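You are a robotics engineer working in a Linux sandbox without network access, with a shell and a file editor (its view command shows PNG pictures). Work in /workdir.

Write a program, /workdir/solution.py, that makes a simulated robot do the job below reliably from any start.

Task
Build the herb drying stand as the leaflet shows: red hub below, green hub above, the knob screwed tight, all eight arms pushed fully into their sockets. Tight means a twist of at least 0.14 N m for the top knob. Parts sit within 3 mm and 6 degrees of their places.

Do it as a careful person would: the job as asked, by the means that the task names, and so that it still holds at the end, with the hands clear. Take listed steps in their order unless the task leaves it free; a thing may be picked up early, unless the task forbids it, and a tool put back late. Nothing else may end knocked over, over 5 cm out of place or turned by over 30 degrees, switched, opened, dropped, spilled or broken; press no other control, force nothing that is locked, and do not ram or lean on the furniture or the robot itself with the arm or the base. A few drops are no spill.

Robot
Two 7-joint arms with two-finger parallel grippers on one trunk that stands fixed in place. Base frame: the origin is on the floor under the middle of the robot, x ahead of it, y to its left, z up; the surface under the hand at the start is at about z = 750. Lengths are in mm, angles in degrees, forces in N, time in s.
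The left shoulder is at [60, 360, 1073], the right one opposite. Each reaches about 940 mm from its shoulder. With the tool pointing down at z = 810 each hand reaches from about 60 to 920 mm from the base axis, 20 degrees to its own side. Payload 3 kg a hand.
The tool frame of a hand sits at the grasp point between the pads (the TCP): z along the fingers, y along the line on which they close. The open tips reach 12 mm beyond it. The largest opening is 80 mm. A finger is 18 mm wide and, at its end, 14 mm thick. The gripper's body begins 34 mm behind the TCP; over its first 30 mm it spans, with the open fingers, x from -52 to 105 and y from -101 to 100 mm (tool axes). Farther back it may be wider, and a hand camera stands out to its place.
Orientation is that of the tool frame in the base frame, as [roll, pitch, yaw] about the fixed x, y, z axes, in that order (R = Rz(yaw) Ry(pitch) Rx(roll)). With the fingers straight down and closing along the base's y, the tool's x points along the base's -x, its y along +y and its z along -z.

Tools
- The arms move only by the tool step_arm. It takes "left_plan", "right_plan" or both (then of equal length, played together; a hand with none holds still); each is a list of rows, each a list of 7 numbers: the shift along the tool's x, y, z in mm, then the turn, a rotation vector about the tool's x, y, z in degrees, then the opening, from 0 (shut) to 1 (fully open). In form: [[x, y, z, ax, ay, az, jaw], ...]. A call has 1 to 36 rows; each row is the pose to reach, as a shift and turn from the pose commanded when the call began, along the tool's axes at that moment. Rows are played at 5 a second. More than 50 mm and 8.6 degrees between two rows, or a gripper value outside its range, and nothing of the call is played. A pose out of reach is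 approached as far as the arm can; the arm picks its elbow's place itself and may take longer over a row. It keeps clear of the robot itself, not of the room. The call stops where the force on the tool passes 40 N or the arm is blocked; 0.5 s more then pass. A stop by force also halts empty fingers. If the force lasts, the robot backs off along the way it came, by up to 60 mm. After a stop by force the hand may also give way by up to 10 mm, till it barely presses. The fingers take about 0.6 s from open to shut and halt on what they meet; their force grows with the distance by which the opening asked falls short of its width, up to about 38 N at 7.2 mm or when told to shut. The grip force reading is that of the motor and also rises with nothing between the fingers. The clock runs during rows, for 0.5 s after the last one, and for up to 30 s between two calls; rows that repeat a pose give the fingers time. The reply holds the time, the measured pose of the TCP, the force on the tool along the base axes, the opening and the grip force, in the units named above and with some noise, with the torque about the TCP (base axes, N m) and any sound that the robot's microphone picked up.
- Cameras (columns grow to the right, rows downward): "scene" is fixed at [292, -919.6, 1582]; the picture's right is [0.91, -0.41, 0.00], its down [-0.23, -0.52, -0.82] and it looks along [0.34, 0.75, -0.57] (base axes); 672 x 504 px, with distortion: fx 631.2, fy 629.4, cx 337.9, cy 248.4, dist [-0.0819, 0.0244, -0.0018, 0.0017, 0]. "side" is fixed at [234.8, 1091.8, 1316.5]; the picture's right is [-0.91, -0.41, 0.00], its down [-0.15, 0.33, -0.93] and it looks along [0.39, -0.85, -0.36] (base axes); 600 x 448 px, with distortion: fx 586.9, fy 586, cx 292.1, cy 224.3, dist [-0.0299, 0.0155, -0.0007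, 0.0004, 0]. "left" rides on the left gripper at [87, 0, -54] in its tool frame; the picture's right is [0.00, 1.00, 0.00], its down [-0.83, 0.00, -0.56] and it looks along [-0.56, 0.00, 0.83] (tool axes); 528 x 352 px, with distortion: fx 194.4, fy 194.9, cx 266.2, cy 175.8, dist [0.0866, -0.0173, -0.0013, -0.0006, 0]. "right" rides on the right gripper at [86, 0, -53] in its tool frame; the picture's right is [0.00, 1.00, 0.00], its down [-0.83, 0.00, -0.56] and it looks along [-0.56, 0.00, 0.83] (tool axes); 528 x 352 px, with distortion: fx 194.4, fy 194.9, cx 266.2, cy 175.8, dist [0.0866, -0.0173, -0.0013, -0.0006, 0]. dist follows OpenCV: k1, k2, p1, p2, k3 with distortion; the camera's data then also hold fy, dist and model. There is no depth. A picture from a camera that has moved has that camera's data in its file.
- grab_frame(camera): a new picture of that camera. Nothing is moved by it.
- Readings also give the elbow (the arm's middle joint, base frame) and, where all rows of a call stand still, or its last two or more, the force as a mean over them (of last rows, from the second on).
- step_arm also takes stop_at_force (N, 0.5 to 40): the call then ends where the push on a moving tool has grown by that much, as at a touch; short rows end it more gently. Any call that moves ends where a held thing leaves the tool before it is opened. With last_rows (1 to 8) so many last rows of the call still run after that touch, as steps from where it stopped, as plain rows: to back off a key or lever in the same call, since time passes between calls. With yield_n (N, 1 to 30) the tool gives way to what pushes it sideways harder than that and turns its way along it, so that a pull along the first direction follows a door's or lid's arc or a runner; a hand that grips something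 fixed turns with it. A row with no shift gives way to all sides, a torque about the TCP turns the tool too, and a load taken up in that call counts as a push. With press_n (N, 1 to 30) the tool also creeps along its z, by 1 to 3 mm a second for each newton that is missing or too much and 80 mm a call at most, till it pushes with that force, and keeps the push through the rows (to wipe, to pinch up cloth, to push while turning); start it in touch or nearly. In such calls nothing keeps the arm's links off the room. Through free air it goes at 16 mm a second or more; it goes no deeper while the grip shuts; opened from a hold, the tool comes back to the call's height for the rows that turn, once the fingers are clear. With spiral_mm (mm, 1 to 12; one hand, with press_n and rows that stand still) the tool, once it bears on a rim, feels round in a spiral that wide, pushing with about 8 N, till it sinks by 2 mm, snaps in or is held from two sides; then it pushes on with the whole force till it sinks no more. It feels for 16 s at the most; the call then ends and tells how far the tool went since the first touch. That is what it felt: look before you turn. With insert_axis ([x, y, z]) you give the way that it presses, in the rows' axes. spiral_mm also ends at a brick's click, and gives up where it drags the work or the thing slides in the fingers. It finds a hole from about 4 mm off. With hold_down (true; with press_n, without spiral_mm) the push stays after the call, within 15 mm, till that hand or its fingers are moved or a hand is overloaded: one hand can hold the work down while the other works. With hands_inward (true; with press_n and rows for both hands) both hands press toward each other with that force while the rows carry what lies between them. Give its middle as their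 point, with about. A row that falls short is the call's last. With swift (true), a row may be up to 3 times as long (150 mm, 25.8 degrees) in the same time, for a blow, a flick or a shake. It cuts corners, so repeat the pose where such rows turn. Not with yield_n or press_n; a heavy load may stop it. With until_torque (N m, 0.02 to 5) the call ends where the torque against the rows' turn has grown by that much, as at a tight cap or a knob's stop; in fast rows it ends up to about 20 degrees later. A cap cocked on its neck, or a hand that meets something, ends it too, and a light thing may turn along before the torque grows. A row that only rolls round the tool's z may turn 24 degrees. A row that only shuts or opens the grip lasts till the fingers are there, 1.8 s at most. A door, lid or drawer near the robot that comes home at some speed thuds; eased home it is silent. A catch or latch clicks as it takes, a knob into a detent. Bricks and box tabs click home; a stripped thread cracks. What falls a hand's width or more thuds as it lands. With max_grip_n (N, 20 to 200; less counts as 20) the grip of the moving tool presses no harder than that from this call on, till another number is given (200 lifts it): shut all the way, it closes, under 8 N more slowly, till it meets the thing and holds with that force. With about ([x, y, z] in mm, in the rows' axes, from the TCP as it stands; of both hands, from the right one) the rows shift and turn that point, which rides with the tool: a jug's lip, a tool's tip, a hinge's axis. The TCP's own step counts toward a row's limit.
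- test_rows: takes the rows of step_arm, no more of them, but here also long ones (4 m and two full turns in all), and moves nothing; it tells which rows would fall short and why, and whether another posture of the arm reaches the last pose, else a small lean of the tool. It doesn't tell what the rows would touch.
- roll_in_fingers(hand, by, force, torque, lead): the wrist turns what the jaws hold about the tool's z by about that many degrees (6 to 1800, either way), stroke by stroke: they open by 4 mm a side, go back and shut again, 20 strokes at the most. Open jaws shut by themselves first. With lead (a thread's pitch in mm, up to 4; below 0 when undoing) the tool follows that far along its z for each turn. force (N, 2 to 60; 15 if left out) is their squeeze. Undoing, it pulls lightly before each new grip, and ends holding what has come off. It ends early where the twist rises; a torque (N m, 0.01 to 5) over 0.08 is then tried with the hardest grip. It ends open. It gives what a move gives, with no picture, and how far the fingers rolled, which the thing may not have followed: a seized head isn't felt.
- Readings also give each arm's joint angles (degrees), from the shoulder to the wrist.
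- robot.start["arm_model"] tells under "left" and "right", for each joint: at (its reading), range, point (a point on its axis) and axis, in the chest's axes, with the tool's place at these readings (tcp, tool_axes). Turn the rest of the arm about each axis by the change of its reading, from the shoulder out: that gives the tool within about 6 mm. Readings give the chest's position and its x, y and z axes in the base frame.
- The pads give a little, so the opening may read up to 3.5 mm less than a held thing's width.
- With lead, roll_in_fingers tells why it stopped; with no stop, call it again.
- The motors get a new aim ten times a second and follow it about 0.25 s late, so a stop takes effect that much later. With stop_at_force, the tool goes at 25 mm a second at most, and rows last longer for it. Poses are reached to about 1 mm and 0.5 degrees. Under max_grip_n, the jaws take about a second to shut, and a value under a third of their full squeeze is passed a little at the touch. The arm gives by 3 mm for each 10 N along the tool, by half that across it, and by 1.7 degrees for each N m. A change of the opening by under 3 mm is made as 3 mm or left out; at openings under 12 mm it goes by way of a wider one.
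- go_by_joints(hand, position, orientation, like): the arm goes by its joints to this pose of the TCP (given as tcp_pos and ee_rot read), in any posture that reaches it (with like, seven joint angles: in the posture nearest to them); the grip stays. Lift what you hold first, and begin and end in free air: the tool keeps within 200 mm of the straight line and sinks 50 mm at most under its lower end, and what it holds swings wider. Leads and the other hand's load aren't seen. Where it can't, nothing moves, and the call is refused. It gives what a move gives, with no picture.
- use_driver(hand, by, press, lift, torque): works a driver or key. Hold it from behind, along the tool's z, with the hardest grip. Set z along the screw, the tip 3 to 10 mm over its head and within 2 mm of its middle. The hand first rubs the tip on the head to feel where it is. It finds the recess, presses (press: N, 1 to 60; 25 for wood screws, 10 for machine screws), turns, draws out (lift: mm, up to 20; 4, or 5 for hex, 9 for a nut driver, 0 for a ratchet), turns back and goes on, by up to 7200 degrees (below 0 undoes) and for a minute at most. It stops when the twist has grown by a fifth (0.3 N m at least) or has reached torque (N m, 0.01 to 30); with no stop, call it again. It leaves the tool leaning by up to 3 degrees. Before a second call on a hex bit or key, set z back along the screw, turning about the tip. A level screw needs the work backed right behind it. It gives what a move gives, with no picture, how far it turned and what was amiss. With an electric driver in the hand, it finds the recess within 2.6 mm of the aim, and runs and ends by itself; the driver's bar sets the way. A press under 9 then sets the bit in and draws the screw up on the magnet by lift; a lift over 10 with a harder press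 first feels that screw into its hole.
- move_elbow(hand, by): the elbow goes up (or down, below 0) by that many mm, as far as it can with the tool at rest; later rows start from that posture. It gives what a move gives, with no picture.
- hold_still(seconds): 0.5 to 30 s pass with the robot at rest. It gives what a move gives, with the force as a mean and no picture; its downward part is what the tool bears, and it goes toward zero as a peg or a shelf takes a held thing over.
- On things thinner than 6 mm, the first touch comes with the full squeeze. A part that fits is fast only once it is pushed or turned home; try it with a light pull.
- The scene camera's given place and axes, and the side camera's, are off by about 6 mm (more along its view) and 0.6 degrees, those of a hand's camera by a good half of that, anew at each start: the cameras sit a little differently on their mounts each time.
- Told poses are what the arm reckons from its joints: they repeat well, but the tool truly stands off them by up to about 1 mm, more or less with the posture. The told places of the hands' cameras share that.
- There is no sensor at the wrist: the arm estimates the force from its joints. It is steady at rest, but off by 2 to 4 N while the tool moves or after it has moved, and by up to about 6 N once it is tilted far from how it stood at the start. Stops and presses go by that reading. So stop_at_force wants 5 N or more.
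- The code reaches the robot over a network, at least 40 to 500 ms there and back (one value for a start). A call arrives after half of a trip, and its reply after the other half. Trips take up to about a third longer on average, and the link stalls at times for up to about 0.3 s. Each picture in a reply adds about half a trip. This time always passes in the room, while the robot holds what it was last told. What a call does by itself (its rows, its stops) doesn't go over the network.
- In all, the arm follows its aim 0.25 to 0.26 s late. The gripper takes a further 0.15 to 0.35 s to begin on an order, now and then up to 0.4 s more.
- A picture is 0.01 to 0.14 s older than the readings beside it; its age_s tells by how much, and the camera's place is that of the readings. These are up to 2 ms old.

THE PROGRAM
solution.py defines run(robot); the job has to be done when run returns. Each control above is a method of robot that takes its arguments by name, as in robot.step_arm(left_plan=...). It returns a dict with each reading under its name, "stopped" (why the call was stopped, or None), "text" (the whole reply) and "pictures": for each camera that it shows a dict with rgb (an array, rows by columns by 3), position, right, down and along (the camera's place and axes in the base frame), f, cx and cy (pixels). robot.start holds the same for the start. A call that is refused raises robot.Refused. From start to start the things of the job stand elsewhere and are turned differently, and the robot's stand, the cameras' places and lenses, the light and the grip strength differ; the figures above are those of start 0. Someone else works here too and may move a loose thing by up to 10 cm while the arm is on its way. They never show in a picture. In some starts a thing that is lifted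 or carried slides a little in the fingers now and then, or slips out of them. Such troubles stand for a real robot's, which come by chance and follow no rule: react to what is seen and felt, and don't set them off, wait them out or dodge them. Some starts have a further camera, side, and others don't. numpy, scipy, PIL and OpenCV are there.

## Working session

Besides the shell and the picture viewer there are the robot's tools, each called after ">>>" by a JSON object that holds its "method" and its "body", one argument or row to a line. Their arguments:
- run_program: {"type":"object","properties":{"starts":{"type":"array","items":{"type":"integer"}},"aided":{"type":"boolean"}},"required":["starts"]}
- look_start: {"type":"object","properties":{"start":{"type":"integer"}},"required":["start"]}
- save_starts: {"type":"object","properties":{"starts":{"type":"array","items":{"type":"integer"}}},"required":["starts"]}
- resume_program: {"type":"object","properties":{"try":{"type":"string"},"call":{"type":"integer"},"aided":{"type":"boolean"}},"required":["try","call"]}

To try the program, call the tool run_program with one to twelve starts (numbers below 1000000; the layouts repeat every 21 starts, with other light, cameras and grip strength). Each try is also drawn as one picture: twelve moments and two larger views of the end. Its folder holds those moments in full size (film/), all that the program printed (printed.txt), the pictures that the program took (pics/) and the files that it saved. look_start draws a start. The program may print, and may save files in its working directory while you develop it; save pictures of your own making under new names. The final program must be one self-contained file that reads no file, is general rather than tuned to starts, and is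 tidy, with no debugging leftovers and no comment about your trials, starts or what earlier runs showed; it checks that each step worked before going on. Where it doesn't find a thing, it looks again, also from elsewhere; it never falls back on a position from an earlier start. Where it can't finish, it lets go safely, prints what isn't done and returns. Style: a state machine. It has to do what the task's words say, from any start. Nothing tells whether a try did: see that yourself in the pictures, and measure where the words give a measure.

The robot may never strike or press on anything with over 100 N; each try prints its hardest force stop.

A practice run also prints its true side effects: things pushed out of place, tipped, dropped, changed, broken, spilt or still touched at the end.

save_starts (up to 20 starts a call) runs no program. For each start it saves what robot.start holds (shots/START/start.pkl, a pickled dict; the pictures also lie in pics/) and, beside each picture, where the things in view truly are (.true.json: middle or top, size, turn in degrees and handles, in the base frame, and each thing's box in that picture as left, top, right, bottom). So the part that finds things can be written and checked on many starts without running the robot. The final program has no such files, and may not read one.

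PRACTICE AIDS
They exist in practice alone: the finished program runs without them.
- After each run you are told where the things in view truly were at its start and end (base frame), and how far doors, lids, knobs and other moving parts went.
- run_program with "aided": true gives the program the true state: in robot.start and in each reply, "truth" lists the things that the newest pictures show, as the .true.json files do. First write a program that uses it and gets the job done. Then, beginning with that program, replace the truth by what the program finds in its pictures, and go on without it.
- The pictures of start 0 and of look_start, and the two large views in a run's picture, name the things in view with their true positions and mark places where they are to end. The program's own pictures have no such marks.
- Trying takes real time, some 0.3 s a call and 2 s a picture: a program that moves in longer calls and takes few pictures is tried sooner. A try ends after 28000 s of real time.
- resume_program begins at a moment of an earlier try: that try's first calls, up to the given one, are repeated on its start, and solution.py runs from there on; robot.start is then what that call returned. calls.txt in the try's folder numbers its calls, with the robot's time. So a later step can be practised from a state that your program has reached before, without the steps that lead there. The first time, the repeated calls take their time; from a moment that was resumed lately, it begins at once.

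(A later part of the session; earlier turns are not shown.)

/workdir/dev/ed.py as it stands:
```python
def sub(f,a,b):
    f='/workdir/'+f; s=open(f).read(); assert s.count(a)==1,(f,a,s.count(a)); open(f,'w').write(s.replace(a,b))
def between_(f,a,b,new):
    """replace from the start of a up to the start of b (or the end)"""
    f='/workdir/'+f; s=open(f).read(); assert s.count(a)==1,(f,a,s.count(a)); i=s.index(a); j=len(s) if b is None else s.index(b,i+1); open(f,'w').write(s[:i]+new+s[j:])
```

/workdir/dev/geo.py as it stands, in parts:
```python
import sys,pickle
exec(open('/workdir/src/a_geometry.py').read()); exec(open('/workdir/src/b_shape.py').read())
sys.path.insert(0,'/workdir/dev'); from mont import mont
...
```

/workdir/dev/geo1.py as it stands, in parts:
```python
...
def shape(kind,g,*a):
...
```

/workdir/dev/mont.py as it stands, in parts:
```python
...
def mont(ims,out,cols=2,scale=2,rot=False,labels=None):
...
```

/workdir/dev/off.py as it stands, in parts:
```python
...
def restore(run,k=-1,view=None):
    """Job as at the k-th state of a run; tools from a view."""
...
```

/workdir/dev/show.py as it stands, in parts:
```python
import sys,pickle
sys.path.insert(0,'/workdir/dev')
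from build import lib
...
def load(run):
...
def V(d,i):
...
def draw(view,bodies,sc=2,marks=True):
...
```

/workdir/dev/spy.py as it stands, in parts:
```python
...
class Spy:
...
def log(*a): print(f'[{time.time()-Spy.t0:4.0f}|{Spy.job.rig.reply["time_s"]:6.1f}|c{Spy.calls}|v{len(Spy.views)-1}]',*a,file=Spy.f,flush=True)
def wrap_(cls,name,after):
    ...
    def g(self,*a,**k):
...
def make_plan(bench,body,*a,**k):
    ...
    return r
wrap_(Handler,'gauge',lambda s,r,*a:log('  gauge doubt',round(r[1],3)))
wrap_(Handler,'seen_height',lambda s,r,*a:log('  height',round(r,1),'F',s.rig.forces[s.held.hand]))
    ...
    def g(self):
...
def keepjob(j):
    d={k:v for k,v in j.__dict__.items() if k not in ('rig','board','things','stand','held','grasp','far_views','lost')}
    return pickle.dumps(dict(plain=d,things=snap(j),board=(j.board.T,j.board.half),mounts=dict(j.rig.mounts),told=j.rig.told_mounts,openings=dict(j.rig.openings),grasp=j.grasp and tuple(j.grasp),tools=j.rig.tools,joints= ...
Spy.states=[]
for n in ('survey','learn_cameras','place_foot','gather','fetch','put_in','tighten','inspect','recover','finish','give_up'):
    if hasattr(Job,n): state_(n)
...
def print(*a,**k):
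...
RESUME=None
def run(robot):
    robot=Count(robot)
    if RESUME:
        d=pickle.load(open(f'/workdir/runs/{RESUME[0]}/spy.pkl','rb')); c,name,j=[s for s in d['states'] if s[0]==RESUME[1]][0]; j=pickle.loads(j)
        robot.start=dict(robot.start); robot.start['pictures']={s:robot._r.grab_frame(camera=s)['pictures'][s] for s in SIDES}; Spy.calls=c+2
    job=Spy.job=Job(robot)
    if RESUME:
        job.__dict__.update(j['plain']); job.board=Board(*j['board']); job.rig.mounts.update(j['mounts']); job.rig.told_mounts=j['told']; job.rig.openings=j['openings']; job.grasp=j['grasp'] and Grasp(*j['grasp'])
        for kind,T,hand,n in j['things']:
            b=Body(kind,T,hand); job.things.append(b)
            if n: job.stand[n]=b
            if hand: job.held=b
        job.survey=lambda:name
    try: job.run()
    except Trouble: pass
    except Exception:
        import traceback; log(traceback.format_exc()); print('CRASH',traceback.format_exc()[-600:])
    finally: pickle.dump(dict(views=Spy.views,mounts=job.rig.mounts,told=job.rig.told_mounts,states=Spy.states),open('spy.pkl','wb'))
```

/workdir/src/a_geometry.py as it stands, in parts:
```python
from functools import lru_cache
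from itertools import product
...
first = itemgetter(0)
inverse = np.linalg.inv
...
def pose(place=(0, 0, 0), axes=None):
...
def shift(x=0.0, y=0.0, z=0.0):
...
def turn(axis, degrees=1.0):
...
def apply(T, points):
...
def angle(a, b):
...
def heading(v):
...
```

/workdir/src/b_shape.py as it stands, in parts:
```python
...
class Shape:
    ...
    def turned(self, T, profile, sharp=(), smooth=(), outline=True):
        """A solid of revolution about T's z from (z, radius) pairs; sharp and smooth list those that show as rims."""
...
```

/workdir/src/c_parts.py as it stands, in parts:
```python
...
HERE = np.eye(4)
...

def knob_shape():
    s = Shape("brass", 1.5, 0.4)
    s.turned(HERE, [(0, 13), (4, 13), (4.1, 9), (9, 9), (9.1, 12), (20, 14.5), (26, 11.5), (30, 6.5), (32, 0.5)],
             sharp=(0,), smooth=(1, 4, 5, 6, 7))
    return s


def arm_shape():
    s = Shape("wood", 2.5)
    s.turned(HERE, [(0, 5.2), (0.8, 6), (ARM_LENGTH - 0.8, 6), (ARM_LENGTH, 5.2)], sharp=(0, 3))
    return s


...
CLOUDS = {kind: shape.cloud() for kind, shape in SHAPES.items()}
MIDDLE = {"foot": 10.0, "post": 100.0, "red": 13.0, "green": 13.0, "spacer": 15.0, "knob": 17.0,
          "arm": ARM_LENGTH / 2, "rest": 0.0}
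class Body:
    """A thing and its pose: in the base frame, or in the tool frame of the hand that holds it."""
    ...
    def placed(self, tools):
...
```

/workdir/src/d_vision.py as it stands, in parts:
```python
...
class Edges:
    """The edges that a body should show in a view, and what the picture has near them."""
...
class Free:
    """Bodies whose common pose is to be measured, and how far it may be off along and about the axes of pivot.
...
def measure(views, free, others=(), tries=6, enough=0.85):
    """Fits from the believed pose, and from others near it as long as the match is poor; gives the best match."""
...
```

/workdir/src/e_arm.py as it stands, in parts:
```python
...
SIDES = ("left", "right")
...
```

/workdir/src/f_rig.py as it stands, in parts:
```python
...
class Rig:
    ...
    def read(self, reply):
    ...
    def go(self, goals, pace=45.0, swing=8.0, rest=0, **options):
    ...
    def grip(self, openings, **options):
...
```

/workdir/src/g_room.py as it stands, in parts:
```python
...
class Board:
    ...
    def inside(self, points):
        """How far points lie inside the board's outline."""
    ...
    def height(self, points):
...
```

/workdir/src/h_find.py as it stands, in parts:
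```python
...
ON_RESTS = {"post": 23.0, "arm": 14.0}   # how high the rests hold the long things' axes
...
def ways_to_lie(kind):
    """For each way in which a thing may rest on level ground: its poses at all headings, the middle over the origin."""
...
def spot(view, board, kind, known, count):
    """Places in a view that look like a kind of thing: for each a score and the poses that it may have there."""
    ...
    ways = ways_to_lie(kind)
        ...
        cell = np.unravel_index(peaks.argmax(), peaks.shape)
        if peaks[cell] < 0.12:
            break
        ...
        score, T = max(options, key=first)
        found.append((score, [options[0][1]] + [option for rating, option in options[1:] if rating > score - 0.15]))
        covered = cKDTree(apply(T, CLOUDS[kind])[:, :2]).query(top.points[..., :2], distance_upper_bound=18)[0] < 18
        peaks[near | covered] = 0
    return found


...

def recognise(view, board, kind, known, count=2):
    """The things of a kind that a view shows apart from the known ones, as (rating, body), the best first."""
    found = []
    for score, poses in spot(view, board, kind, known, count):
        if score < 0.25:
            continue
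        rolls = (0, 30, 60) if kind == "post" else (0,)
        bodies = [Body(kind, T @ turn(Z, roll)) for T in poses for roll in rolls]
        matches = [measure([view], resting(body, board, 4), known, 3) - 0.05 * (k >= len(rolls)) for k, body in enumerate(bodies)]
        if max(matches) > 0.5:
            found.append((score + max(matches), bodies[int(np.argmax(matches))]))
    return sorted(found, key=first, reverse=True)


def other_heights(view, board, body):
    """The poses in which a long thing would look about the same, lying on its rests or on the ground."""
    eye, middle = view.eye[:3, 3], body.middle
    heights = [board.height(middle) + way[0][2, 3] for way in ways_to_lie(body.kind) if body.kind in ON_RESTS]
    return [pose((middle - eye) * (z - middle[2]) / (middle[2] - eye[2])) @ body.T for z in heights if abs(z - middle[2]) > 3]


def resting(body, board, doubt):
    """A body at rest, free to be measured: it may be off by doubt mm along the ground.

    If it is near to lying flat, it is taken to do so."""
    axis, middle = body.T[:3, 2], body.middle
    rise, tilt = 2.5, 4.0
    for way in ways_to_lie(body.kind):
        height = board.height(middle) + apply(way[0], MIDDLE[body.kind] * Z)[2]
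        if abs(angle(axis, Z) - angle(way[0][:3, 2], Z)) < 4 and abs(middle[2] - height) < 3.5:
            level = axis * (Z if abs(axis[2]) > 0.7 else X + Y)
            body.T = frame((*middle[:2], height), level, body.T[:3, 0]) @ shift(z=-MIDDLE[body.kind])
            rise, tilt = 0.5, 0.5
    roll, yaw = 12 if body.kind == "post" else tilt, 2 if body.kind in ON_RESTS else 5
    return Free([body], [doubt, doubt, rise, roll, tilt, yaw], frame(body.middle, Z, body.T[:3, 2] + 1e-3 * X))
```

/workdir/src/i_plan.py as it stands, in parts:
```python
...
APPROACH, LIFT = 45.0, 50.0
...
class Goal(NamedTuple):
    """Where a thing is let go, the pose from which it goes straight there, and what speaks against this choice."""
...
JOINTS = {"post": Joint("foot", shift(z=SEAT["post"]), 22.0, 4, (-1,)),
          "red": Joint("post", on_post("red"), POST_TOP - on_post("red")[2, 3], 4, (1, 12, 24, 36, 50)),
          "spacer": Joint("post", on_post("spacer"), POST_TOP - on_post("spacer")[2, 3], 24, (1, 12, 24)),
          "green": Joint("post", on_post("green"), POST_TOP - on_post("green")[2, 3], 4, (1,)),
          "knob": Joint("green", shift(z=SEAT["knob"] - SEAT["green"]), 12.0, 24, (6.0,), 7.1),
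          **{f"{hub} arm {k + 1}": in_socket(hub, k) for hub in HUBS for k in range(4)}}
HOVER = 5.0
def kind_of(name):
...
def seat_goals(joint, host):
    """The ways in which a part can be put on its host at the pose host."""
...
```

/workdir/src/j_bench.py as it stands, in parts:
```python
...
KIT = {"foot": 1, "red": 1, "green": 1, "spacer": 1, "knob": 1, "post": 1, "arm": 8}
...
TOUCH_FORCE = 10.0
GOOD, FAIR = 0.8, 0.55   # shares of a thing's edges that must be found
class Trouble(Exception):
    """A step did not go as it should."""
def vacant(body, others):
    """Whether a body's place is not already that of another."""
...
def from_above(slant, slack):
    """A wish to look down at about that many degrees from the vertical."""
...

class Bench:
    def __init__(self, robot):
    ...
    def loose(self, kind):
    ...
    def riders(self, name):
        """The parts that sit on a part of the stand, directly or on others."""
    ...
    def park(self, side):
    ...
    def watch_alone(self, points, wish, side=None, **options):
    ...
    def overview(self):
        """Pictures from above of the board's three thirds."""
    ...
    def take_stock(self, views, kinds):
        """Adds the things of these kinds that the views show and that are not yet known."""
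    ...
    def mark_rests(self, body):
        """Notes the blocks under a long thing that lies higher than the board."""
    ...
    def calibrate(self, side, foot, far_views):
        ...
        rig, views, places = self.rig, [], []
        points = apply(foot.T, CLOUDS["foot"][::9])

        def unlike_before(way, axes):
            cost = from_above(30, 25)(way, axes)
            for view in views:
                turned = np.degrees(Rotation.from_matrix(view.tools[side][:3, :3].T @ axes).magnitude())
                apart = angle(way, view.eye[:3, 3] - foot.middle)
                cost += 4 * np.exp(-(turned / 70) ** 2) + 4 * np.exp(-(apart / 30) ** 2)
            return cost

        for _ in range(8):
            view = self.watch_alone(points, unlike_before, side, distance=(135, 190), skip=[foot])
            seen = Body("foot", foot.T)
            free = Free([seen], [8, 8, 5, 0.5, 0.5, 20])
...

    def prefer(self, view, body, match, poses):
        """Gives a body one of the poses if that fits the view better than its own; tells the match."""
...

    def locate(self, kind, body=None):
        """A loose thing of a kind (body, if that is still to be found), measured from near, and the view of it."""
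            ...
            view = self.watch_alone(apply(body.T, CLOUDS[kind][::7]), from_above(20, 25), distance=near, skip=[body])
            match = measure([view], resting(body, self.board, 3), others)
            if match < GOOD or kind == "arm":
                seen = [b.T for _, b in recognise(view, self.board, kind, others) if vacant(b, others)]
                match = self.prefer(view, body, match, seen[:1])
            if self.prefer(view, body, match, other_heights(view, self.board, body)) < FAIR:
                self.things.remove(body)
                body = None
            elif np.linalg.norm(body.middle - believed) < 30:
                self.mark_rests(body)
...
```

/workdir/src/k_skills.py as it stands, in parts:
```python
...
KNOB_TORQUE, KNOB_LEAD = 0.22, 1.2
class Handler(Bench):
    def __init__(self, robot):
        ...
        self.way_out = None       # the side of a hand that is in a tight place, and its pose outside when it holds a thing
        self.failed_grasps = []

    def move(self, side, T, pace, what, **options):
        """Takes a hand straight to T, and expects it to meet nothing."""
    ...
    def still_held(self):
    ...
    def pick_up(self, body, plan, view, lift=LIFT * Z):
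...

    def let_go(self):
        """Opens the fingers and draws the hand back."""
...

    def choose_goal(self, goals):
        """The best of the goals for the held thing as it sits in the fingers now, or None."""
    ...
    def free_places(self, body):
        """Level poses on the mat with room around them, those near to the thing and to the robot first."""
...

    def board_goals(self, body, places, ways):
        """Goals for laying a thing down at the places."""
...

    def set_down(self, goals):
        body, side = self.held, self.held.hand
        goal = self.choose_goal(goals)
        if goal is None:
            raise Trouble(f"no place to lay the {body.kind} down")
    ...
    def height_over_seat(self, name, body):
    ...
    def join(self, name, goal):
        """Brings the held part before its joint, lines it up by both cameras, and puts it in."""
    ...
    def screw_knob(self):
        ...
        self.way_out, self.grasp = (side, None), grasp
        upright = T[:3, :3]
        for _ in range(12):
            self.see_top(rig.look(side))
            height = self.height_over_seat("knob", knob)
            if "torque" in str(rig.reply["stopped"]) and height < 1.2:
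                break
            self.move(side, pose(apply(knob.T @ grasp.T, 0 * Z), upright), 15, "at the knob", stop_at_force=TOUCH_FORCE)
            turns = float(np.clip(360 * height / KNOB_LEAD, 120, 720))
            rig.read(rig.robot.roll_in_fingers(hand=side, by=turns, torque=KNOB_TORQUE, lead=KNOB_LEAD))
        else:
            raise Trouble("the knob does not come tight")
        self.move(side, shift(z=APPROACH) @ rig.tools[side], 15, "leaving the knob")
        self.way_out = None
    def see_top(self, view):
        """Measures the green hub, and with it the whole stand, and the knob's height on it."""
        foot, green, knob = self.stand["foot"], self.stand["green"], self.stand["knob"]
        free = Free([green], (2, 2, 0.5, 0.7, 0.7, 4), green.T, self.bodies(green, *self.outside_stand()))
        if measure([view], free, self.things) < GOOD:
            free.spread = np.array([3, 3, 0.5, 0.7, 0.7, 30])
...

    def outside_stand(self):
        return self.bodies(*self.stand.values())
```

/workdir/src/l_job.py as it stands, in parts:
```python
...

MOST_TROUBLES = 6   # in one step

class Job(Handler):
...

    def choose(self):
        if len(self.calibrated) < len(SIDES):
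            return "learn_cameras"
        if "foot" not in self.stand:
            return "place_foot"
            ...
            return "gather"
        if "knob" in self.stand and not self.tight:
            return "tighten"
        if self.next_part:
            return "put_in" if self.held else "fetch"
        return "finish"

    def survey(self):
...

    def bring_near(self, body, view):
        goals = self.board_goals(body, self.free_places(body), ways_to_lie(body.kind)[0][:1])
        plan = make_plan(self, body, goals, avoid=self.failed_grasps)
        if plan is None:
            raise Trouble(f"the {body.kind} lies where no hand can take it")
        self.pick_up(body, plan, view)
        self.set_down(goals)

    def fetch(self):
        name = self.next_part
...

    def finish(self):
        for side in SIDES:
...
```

View /tmp/a.png

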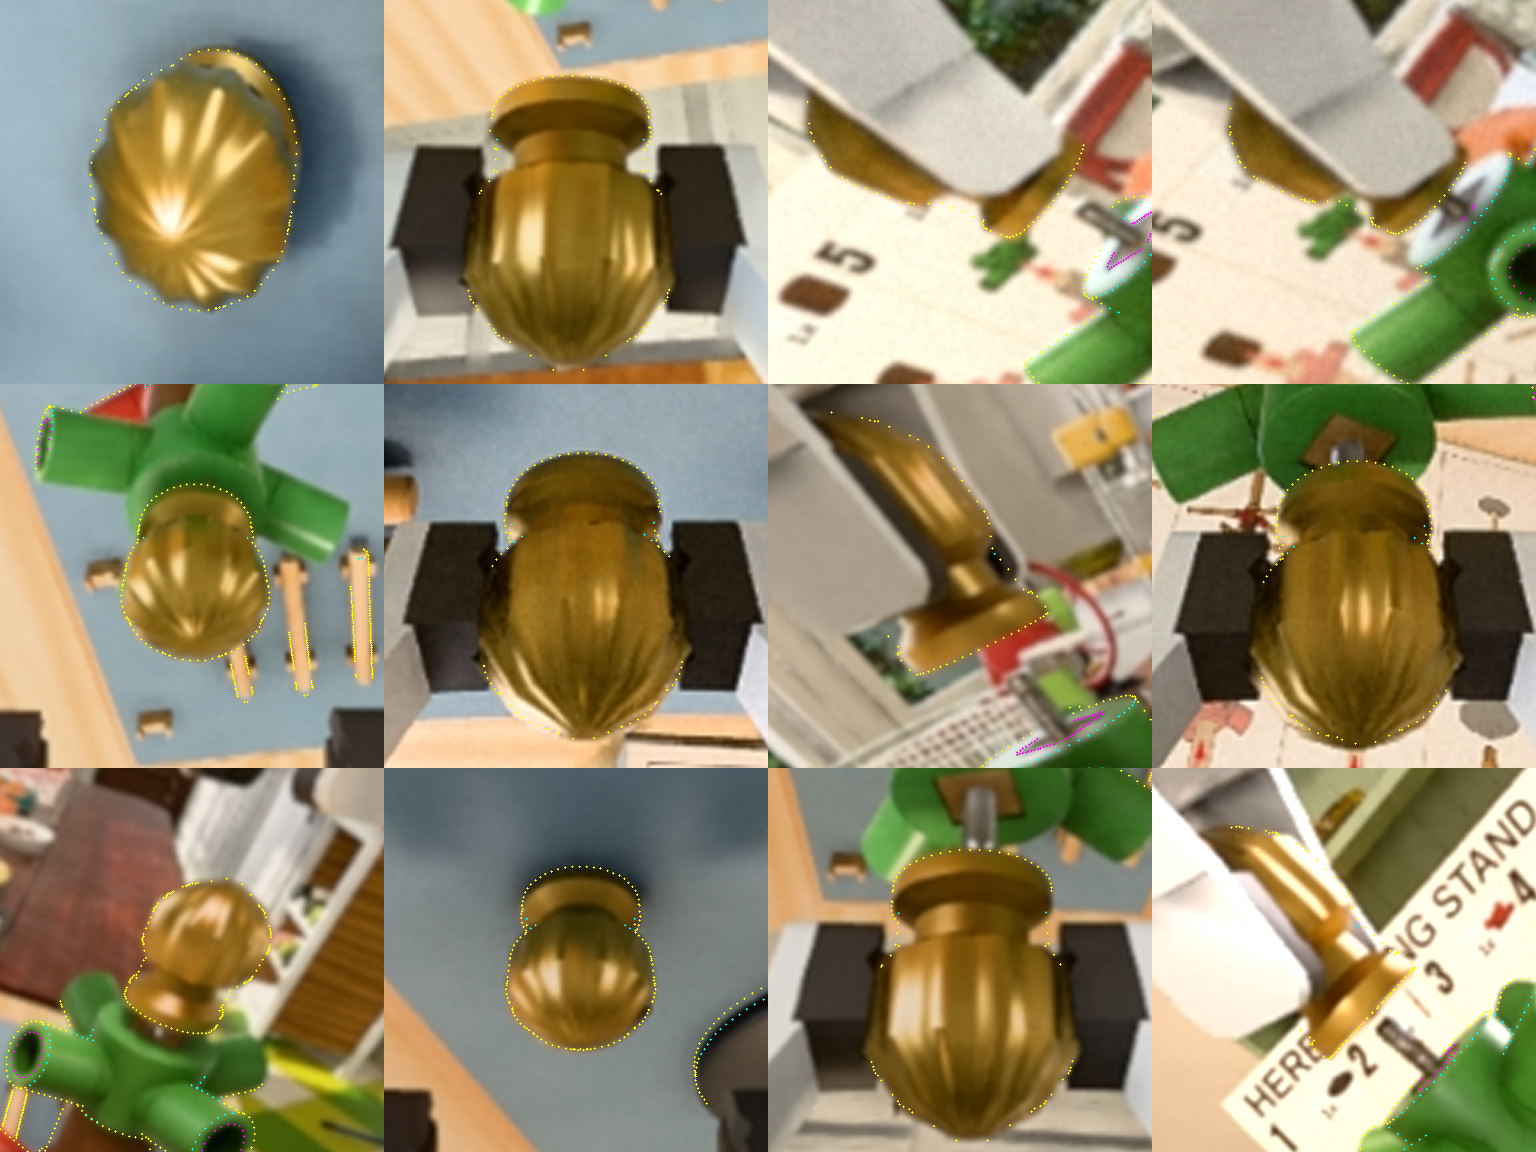

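```bash
cd /workdir && python3 - <<'EOF'
import sys; sys.path.insert(0,'/workdir/dev')
from ed import *
between_('src/c_parts.py','def knob_shape():','def arm_shape','''def knob_shape():
    s = Shape("brass", 1.5, 0.45)
    s.turned(HERE, [(0, 13), (3.6, 13), (3.7, 9), (10.2, 9), (10.3, 11.8), (14.5, 14.4), (23, 14.7), (27, 12.2), (30.5, 8.2),
                    (34.2, 0.5)], sharp=(0,), smooth=(1, 4, 5, 6, 7, 8))
    return s


''')
between_('src/h_find.py','def recognise(','def resting(','''def recognise(view, board, kind, known, count=2):
    """The things of a kind that a view shows apart from the known ones, as (rating, body), the best first."""
    found = []
    for score, poses in spot(view, board, kind, known, count):
        rolls = (0, 30, 60) if kind == "post" else (0,)
        match, body = best_of(view, board, kind, [T @ turn(Z, roll) for T in poses for roll in rolls], known)
        if kind not in ON_RESTS and body.T[2, 2] < 0.7:
            match, body = best_of(view, board, kind, [body.T] + look_alikes(view, board, body), known)
        if match > 0.5:
            found.append((score + match, body))
    return sorted(found, key=first, reverse=True)


def best_of(view, board, kind, poses, known):
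    """The match and the body that fit a view best from one of the poses; lying tipped over takes a better match."""
    bodies = [Body(kind, T) for T in poses]
    matches = np.array([measure([view], resting(body, board, 4), known, 3) for body in bodies])
    tipped = np.array([kind not in ON_RESTS and body.T[2, 2] < 0.7 for body in bodies])
    best = np.argmax(matches - 0.06 * tipped - 0.015 * (np.arange(len(poses)) > 0))
    return matches[best], bodies[best]


def look_alikes(view, board, body):
    """Other poses along the line of sight that look much the same: on or off the rests, or standing upright."""
    eye, middle = view.eye[:3, 3], body.middle
    if body.kind in ON_RESTS:
        ways = [(way[0][2, 3], body.T) for way in ways_to_lie(body.kind)]
        ways = [(z, T) for z, T in ways if abs(board.height(middle) + z - middle[2]) > 3]
    else:
        ways = [(MIDDLE[body.kind], turn(Z, heading(body.T[:3, 1])))] if body.T[2, 2] < 0.7 else []
    places = [eye + (middle - eye) * (board.height(middle) + z - eye[2]) / (middle[2] - eye[2]) for z, _ in ways]
    return [pose(place, T[:3, :3]) @ shift(z=-MIDDLE[body.kind]) for place, (_, T) in zip(places, ways)]


''')
sub('src/h_find.py','if peaks[cell] < 0.12:','if peaks[cell] < 0.15:')
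sub('src/h_find.py','''        found.append((score, [options[0][1]] + [option for rating, option in options[1:] if rating > score - 0.15]))
''','''        if score > 0.25:
            found.append((score, [option for rating, option in options if rating > score - 0.15]))
''')
between_('src/j_bench.py','    def prefer(','    def locate(','')
between_('src/j_bench.py','            match = measure([view], resting(body, self.board, 3), others)','                self.things.remove(body)','''            match = measure([view], resting(body, self.board, 3), others)
            if match < GOOD or kind == "arm":
                seen = [b.T for _, b in recognise(view, self.board, kind, others) if vacant(b, others)]
                body.T = best_of(view, self.board, kind, [body.T] + seen[:1], others)[1].T
            match, seen = best_of(view, self.board, kind, [body.T] + look_alikes(view, self.board, body), others)
            body.T = seen.T
            if match < FAIR:
''')
sub('src/k_skills.py','''            if "torque" in str(rig.reply["stopped"]) and height < 1.2:
                break
''','''            if firm == 2:
                break
''')
sub('src/k_skills.py','''        upright = T[:3, :3]
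''','''        upright, firm = T[:3, :3], 0
''')
sub('src/k_skills.py','''            rig.read(rig.robot.roll_in_fingers(hand=side, by=turns, torque=KNOB_TORQUE, lead=KNOB_LEAD))
        else:
            raise Trouble("the knob does not come tight")
''','''            stopped = rig.read(rig.robot.roll_in_fingers(hand=side, by=turns, torque=KNOB_TORQUE, lead=KNOB_LEAD))
            firm = firm + 1 if "torque" in str(stopped) else 0
        if firm < 2 or height > 3.5:
            raise Trouble("the knob does not come tight")
''')
sub('src/k_skills.py','np.clip(360 * height / KNOB_LEAD, 120, 720)','np.clip(360 * (height + 1) / KNOB_LEAD, 240, 720)')
EOF
cat > /tmp/q.py <<'EOF'
import sys,time; sys.path.insert(0,'/workdir/dev')
from off import *
for run in ('022_start13','022_start5','022_start1'):
    d=load(run); out=[]
    for i in range(81,len(d['views'])-4):
        v,bs=V(d,i); k=[b for b in bs if b.kind=='knob'][0]; g=[b for b in bs if b.kind=='green'][0]
        if k.hand: continue
        k.T=g.T@shift(z=(inverse(g.T)@k.T)[2,3]); f=Free([k],(.4,.4,3,.5,.5,.1)); m=measure([v],f,bs,8); out.append((round(float(m),2),round(float((inverse(g.T)@k.T)[2,3]-26),1)))
    print(out)
for run,i,kind in (('018_start7',16,'knob'),('021_start7',16,'knob'),('022_start7',16,'knob'),('022_start7',1,'knob'),('022_start7',0,'knob'),('021_start13',22,'knob')):
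    d=load(run); v,bs=V(d,i); bs=V(d,max(i,13))[1]; b=[b for b in bs if b.kind==kind][0]; board=restore(run)[0].board
    print([(round(s,2),x.middle,x.T[:3,2]) for s,x in recognise(v,board,kind,[x for x in bs if x is not b])])
EOF
OMP_NUM_THREADS=1 python3 /tmp/q.py
```

```text
[(0.81, 6.6), (0.97, 6.7), (0.95, 5.3), (0.96, 3.3), (0.89, 1.4), (0.86, 0.8), (0.86, 0.5), (0.86, 0.6), (0.86, 0.5)]
[(0.87, 7.1), (0.98, 7.8), (0.95, 5.4), (0.95, 3.3), (0.86, 1.2), (0.86, 0.8), (0.85, 0.6), (0.85, 0.6), (0.85, 0.6)]
[(0.69, 7.2), (0.96, 6.4), (0.98, 5.3), (0.96, 3.2), (0.89, 1.1), (0.88, 0.8), (0.86, 0.6), (0.88, 0.6), (0.87, 0.6)]
[(np.float64(1.23), array([903.55,  81.83, 764.02]), array([-0.94, -0.35, -0.  ]))]
[(np.float64(1.2), array([903.35,  82.2 , 764.08]), array([-0.92, -0.38, -0.  ]))]
[(np.float64(1.49), array([908.79,  84.74, 767.  ]), array([-0.,  0.,  1.]))]
[(np.float64(1.51), array([908.33,  83.72, 767.01]), array([ 0., -0.,  1.]))]
[]
[(np.float64(1.63), array([ 718.37, -151.09,  775.87]), array([-0., -0.,  1.]))]
```

```bash
cd /workdir && cat > /tmp/q.py <<'EOF'
import sys,time; sys.path.insert(0,'/workdir/dev')
from off import *
def crop(v,bs,k,r=45,sc=5):
    e=Edges(v,v.eye,k,bs); c=e.pixels.mean(0); x0,y0=(c-r).astype(int).clip(0)
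    im=draw(v,[k],sc)[y0*sc:(y0+2*r)*sc,x0*sc:(x0+2*r)*sc]; return cv2.copyMakeBorder(im,0,2*r*sc-im.shape[0],0,2*r*sc-im.shape[1],0)
ims=[]
for run,i,kind in (('018_start7',16,'knob'),('021_start7',16,'knob')):
    d=load(run); v,bs=V(d,i); b=[b for b in bs if b.kind==kind][0]; board=restore(run)[0].board; kn=[x for x in bs if x is not b]
    x=recognise(v,board,kind,kn)[0][1]
    for T in [x.T]+look_alikes(v,board,x)+[shift(908.5,84.5,750)]:
        m,y=best_of(v,board,kind,[T],kn); print(m,apply(T,17*Z),y.middle); ims.append(crop(v,kn,y))
mont(ims,'/tmp/a.png',3,1)
EOF
OMP_NUM_THREADS=1 python3 /tmp/q.py
```

```text
0.704178811945894 [903.55  81.83 764.02] [903.59  81.8  764.01]
0.5865224185420483 [901.93  81.66 767.  ] [897.39  81.25 766.84]
0.901344253187792 [908.5  84.5 767. ] [908.5   83.9  766.93]
0.6968404140772166 [903.35  82.2  764.08] [903.43  82.12 764.06]
0.5565462879901758 [901.73  82.05 767.  ] [897.36  81.68 766.95]
0.9280517846842817 [908.5  84.5 767. ] [908.2   84.64 767.06]
```

View /tmp/a.png

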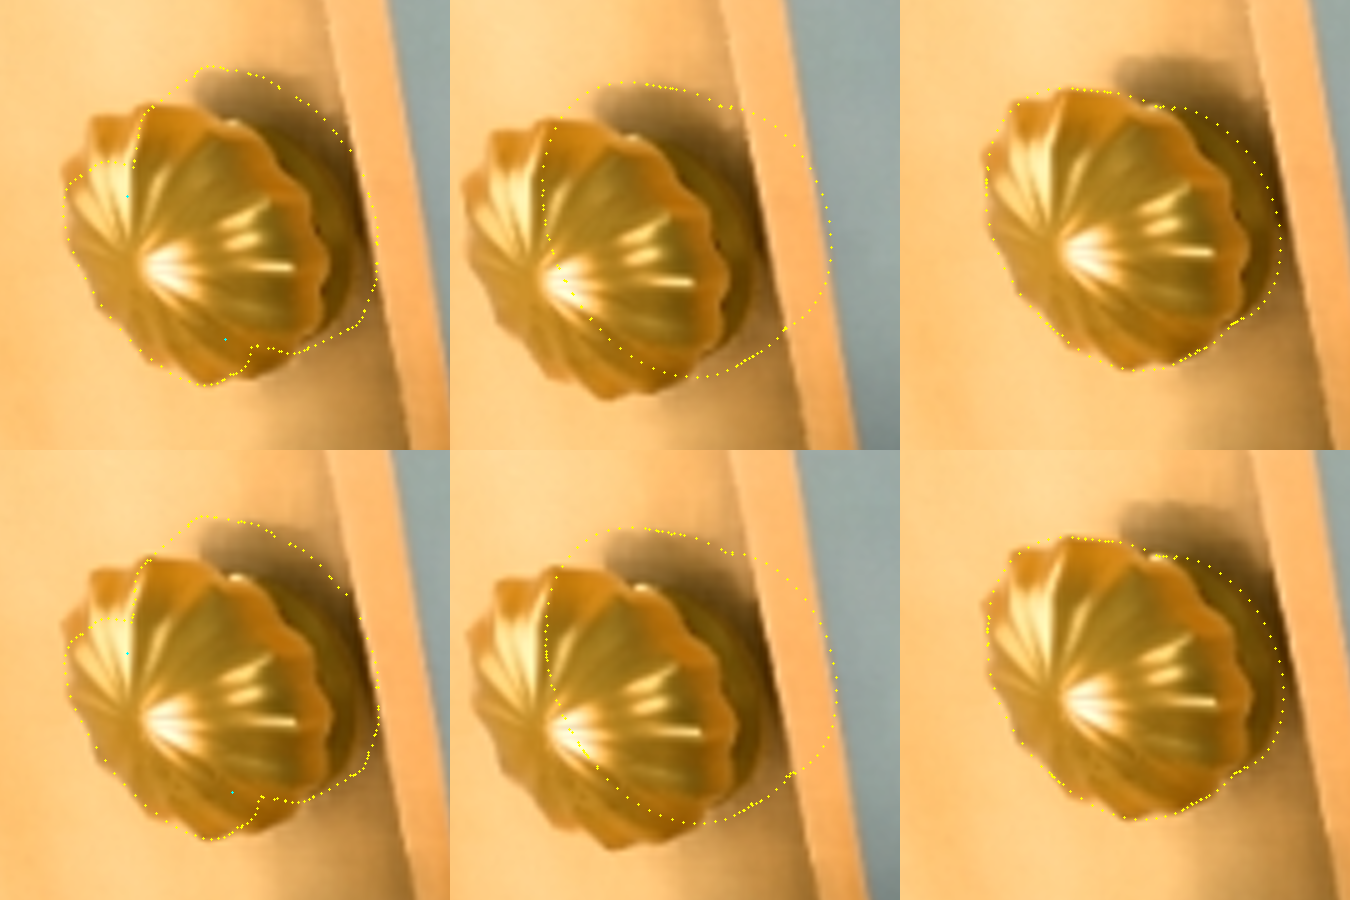

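```bash
cd /workdir && python3 - <<'EOF'
import sys; sys.path.insert(0,'/workdir/dev')
from ed import *
sub('src/h_find.py','measure([view], resting(body, board, 4), known, 3) for body in bodies','measure([view], resting(body, board, 5), known, 14 if kind == "knob" else 4) for body in bodies')

between_('src/j_bench.py','    def locate(self',None,'''    def missing(self):
        return [kind for kind, count in KIT.items() if sum(body.kind == kind for body in self.things) < count]

    def search(self):
        """Looks over the board until every part is known."""
        views = self.overview()
        while self.missing() and (view := next(views, None)):
            self.take_stock([view], self.missing())

    def locate(self, kind, body=None):
        """A loose thing of a kind (body, if that is still to be found), measured from near, and the view of it."""
        for attempt in range(6):
            if not self.loose(kind):
                self.search()
                continue
            body = body or self.loose(kind)[0]
            believed, others = body.middle, self.bodies(body)
            near = (150, 200) if kind == "post" else (115, 170)
            view = self.watch_alone(apply(body.T, CLOUDS[kind][::7]), from_above(20, 25), distance=near, skip=[body])
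            if measure([view], resting(body, self.board, 3), others) < GOOD or kind == "arm":
                seen = [b.T for _, b in recognise(view, self.board, kind, others) if vacant(b, others)]
                body.T = best_of(view, self.board, kind, [body.T] + seen[:1], others)[1].T
            match, seen = best_of(view, self.board, kind, [body.T] + look_alikes(view, self.board, body), others)
            body.T = seen.T
            if match < FAIR:
                self.things.remove(body)
                body = None
                self.search()
            elif match > GOOD - 0.06 * attempt and np.linalg.norm(body.middle - believed) < 30:
                self.mark_rests(body)
                return body, view
        raise Trouble(f"the {kind} is not to be found")
''')
sub('src/j_bench.py','''        def unlike_before(way, axes):
            cost = from_above(30, 25)(way, axes)
            for view in views:
                turned = np.degrees(Rotation.from_matrix(view.tools[side][:3, :3].T @ axes).magnitude())
                apart = angle(way, view.eye[:3, 3] - foot.middle)
                cost += 4 * np.exp(-(turned / 70) ** 2) + 4 * np.exp(-(apart / 30) ** 2)
            return cost

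        for _ in range(8):
            view = self.watch_alone(points, unlike_before, side, distance=(135, 190), skip=[foot])
''','''        for _ in range(8):
            view = self.watch_alone(points, unlike(views, foot.middle), side, distance=(135, 190), skip=[foot])
''')
sub('src/j_bench.py','''        points = apply(foot.T, CLOUDS["foot"][::9])

''','''        points = apply(foot.T, CLOUDS["foot"][::9])
''')
sub('src/j_bench.py','''class Bench:''','''def unlike(views, target):
    """A wish to look down on a target from another side than the views did, and with the hand turned otherwise."""
    def wish(way, axes):
        cost = from_above(30, 25)(way, axes)
        for view in views:
            turned = np.degrees(Rotation.from_matrix(view.tools[view.side][:3, :3].T @ axes).magnitude())
            apart = angle(way, view.eye[:3, 3] - target)
            cost += 4 * np.exp(-(turned / 70) ** 2) + 4 * np.exp(-(apart / 30) ** 2)
        return cost
    return wish


class Bench:''')

sub('src/k_skills.py','''    def choose_goal(self, goals):''','''    def back_out(self):
        """Frees a hand from a tight place: with the thing if that comes along easily, else without it."""
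        rig = self.rig
        if self.held and not self.still_held():
            self.things.remove(self.held)
            self.held = None
        if self.way_out:
            side, outside = self.way_out
            if not self.held or outside is None or rig.go({side: outside}, 5, stop_at_force=TOUCH_FORCE):
                self.open_hand(side)
                rig.go({side: rig.tools[side] @ shift(z=-APPROACH)}, 10, stop_at_force=2 * TOUCH_FORCE)
            self.way_out = None

    def choose_goal(self, goals):''')
between_('src/k_skills.py','    def let_go(self):','    def back_out','''    def open_hand(self, side):
        if self.held:
            self.held.T, self.held.hand, self.held = self.held.placed(self.rig.tools), None, None
        self.way_out = side, None
        self.rig.grip({side: self.grasp.opening})

    def let_go(self):
        """Opens the fingers and draws the hand back."""
        side, kind = self.held.hand, self.held.kind
        self.open_hand(side)
        self.move(side, self.rig.tools[side] @ shift(z=-APPROACH), 15, f"leaving the {kind}")
        self.way_out = None

''')
between_('src/k_skills.py','    def board_goals(','    def set_down(','''    def board_goals(self, body):
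        """Goals for laying a thing down on the mat."""
        tree = cKDTree(np.vstack([apply(b.T, CLOUDS[b.kind]) for b in self.bodies(body) if b.hand is None]))
        long = body.kind in ON_RESTS
        way = ways_to_lie(body.kind)[-1 if long else 0][0]
        goals = []
        for (rank, place), yaw in product(enumerate(self.free_places(body)), range(0, 360, 30)):
            T = shift(z=1) @ place @ turn(Z, yaw) @ way
            points = apply(T, CLOUDS[body.kind][::4])
            if tree.query(points)[0].min() > 12 and self.board.inside(points).min() > 5:
                rolled = [T @ turn(Z, roll) for roll in (range(0, 360, 20) if long else [0])]
                goals += [Goal(T, shift(z=LIFT) @ T, rank / 4) for T in rolled]
        return goals

''')
sub('src/k_skills.py','''    def set_down(self, goals):
        body, side = self.held, self.held.hand
        goal = self.choose_goal(goals)
''','''    def set_down(self):
        body, side = self.held, self.held.hand
        goal = self.choose_goal(self.board_goals(body))
''')
sub('src/k_skills.py','''    def outside_stand(self):
        return self.bodies(*self.stand.values())
''','''    # Looking the stand over

    def whole_stand(self, spread):
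        parts = list(self.stand.values())
        return Free(parts, spread, parts[0].T)

    def find_stand(self, views):
        """Measures the stand as a whole, also where it has been shifted or turned."""
        foot, free = self.stand["foot"], self.whole_stand((3, 3, 0.5, 0.4, 0.4, 4))
        options = [(measure(views, free, self.things, 3, GOOD), free.step)]
        if options[0][0] < GOOD - 0.1:
            seen = recognise(views[-1], self.board, "foot", self.bodies(*self.stand.values()), 1)
            free.spread = np.array([100, 100, 0.5, 0.4, 0.4, 200])
            for body, yaw in product([b for _, b in seen], range(-180, 180, 10)):
                free.place(np.r_[apply(inverse(free.pivot), body.T[:3, 3])[:2], 0, 0, 0, yaw])
                options.append((measure(views[-1:], free, self.things, 1) - abs(yaw) / 3000, free.step))
        match, step = max(options, key=first)
        free.place(step)
        if match < FAIR - 0.1 and measure(views, resting(foot, self.board, 2), self.things) < FAIR - 0.1:
            raise Trouble("the stand is not to be found")

    def seen_in_joint(self, name, views, heights):
        """The match and the body of a part that sits in its joint, looked for at these heights over its place."""
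        joint, kind = JOINTS[name], kind_of(name)
        known = self.stand.get(name)
        seat = self.stand[joint.host].T @ joint.seat
        options = []
        for height in heights:
            body = Body(kind, seat @ shift(z=height))
            tilt = 2.5 if kind == "arm" else 0.7
            free = Free([body], (0.5, 0.5, 2.5, tilt, tilt, 2), body.T @ shift(z=10))
            others = [b for b in self.bodies(known) if b in self.stand.values() or vacant(b, [body])]
            options.append((measure(views, free, others, 3), body))
        return max(options, key=first)

    def review(self):
        """Looks at the stand from three sides, and corrects what is believed to be in place."""
        views = []
        for _ in range(3):
            parts = list(self.stand.values())
            points = np.vstack([apply(body.T, CLOUDS[body.kind][::20]) for body in parts])
            views.append(self.watch_alone(points, unlike(views, points.mean(0)), distance=(190, 300), skip=parts))
            self.find_stand(views)
        self.unseated = None
        for name, joint in JOINTS.items():
            known = self.stand.get(name)
            if joint.host not in self.stand or (known is None and name != self.next_part):
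                continue
            match, body = self.seen_in_joint(name, views, [0, 7] if name == "knob" else [0])
            if match < GOOD:
                match, body = max((match, body), self.seen_in_joint(name, views, np.arange(4, joint.entry, 5)), key=first)
            there = match > (FAIR - 0.15 if known else GOOD - 0.1)
            home = there and self.height_over_seat(name, body) < joint.floor + 2.2
            if known and home:
                known.T = body.T
                continue
            for gone in [known] + self.riders(name) if known else ():
                self.things.remove(gone)
            self.stand = {other: part for other, part in self.stand.items() if part in self.things}
            if there:
                self.things = [b for b in self.things if b not in self.loose(body.kind) or vacant(b, [body])] + [body]
                if home:
                    self.stand[name] = body
                elif self.unseated is None:
                    self.unseated = name, body
''')
sub('src/k_skills.py','''        foot, green, knob = self.stand["foot"], self.stand["green"], self.stand["knob"]
        free = Free([green], (2, 2, 0.5, 0.7, 0.7, 4), green.T, self.bodies(green, *self.outside_stand()))
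''','''        green, knob = self.stand["green"], self.stand["knob"]
        free = Free([green], (2, 2, 0.5, 0.7, 0.7, 4), green.T, [b for b in self.stand.values() if b is not green])
''')
sub('src/k_skills.py','''        self.failed_grasps = []
''','''        self.failed_grasps = []
        self.unseated = None      # the name and the body of a part that sits in its joint, but not home
''')

between_('src/l_job.py','MOST_TROUBLES = 6','    def choose(self):','''MOST_TROUBLES = 8   # in one step


class Job(Handler):
    def __init__(self, robot):
        super().__init__(robot)
        self.far_views = []
        self.calibrated = set()
        self.gathered = False
        self.tight = False
        self.troubles = Counter()

    @property
    def next_part(self):
        return next((name for name in JOINTS if name not in self.stand), None)

    def run(self):
        state = "survey"
        while state:
            try:
                state = getattr(self, state)()
            except (Trouble, self.rig.robot.Refused) as trouble:
                print(f"{state}: {trouble}")
                self.troubles[len(self.stand)] += 1
                state = "recover" if self.troubles[len(self.stand)] <= MOST_TROUBLES else "give_up"

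''')
sub('src/a_geometry.py','from functools import','from collections import Counter\nfrom contextlib import suppress\nfrom functools import')
sub('src/l_job.py','''        if len(self.calibrated) < len(SIDES):
            return "learn_cameras"
''','''        if len(self.calibrated) < len(SIDES):
            return "learn_cameras" if self.loose("foot") else "survey"
''')
sub('src/l_job.py','''        if "knob" in self.stand and not self.tight:
            return "tighten"
        if self.next_part:
            return "put_in" if self.held else "fetch"
        return "finish"
''','''        if self.held:
            return "put_in" if self.held.kind == kind_of(self.next_part) else "lay_down"
        if "knob" in self.stand and not self.tight:
            return "tighten"
        if self.next_part:
            return "draw_out" if self.unseated else "fetch"
        return "inspect"
''')
between_('src/l_job.py','    def bring_near(','    def fetch(','''    def bring_near(self, body, view):
        plan = make_plan(self, body, self.board_goals(body), avoid=self.failed_grasps)
        if plan is None:
            raise Trouble(f"the {body.kind} lies where no hand can take it")
        self.pick_up(body, plan, view)
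        self.set_down()

''')
between_('src/l_job.py','    def finish(self):','def run(robot):','''    def draw_out(self):
        """Takes a part that is not home out of its joint, to put it in anew."""
        name, body = self.unseated
        joint = JOINTS[name]
        view = self.watch_alone(apply(body.T, CLOUDS[body.kind][::7]), from_above(35, 30), skip=[body])
        measure([view], Free([body], [1.5] * 6), self.things)
        lift = body.T[:3, 2] * (joint.entry + HOVER + 15 - self.height_over_seat(name, body))
        plan = make_plan(self, body, seat_goals(joint, self.stand[joint.host].T), lift, self.failed_grasps)
        if plan is None:
            raise Trouble(f"the {name} is not home and cannot be taken")
        self.unseated = None
        self.pick_up(body, plan, view, lift)
        return "choose"

    def lay_down(self):
        self.set_down()
        return "recover"

    def recover(self):
        self.back_out()
        if self.held:
            return "choose" if self.troubles[len(self.stand)] % 2 else "lay_down"
        if "foot" in self.stand:
            self.review()
        self.tight &= "knob" in self.stand
        if self.calibrated:
            self.search()
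        return "choose"

    def inspect(self):
        self.review()
        if self.next_part:
            raise Trouble(f"the {self.next_part} is not in its place")
        for side in SIDES:
            self.park(side)
        print("The stand is built.")

    def give_up(self):
        with suppress(Trouble, self.rig.robot.Refused):
            self.back_out()
            if self.held:
                self.set_down()
        with suppress(Trouble, self.rig.robot.Refused):
            if self.held:
                side = self.held.hand
                self.rig.go({side: shift(z=-300) @ self.rig.tools[side]}, 15, stop_at_force=TOUCH_FORCE)
                self.let_go()
        for side in SIDES:
            with suppress(Trouble, self.rig.robot.Refused):
                self.park(side)
        undone = [name for name in JOINTS if name not in self.stand] + ["tightening the knob"] * (not self.tight)
        print("Not done:", ", ".join(undone) or "the last check")


''')
sub('dev/spy.py',"'recover','finish','give_up')","'recover','draw_out','lay_down','give_up')")
sub('dev/spy.py',"'far_views','lost')","'far_views','unseated')")
sub('dev/spy.py',"wrap_(Handler,'gauge'","wrap_(Handler,'seen_in_joint',lambda s,r,name,*a:log('  in joint',name,round(r[0],2),round(s.height_over_seat(name,r[1]),1)))\nwrap_(Bench,'locate',lambda s,r,*a:log('  located',r[0].kind,r[0].middle,r[0].T[:3,2]))\nwrap_(Handler,'gauge'")
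EOF
OMP_NUM_THREADS=1 python3 /tmp/q.py; python3 dev/build.py z dev/spy.py
```

```text
0.9015954366898011 [906.84  84.08 767.07] [908.43  83.88 766.95]
0.9012738257917915 [908.5  84.5 767. ] [908.5   83.9  766.93]
0.9095775810474989 [906.8   84.21 767.25] [908.13  84.63 767.09]
0.9279549709523235 [908.5  84.5 767. ] [908.2   84.64 767.07]
```

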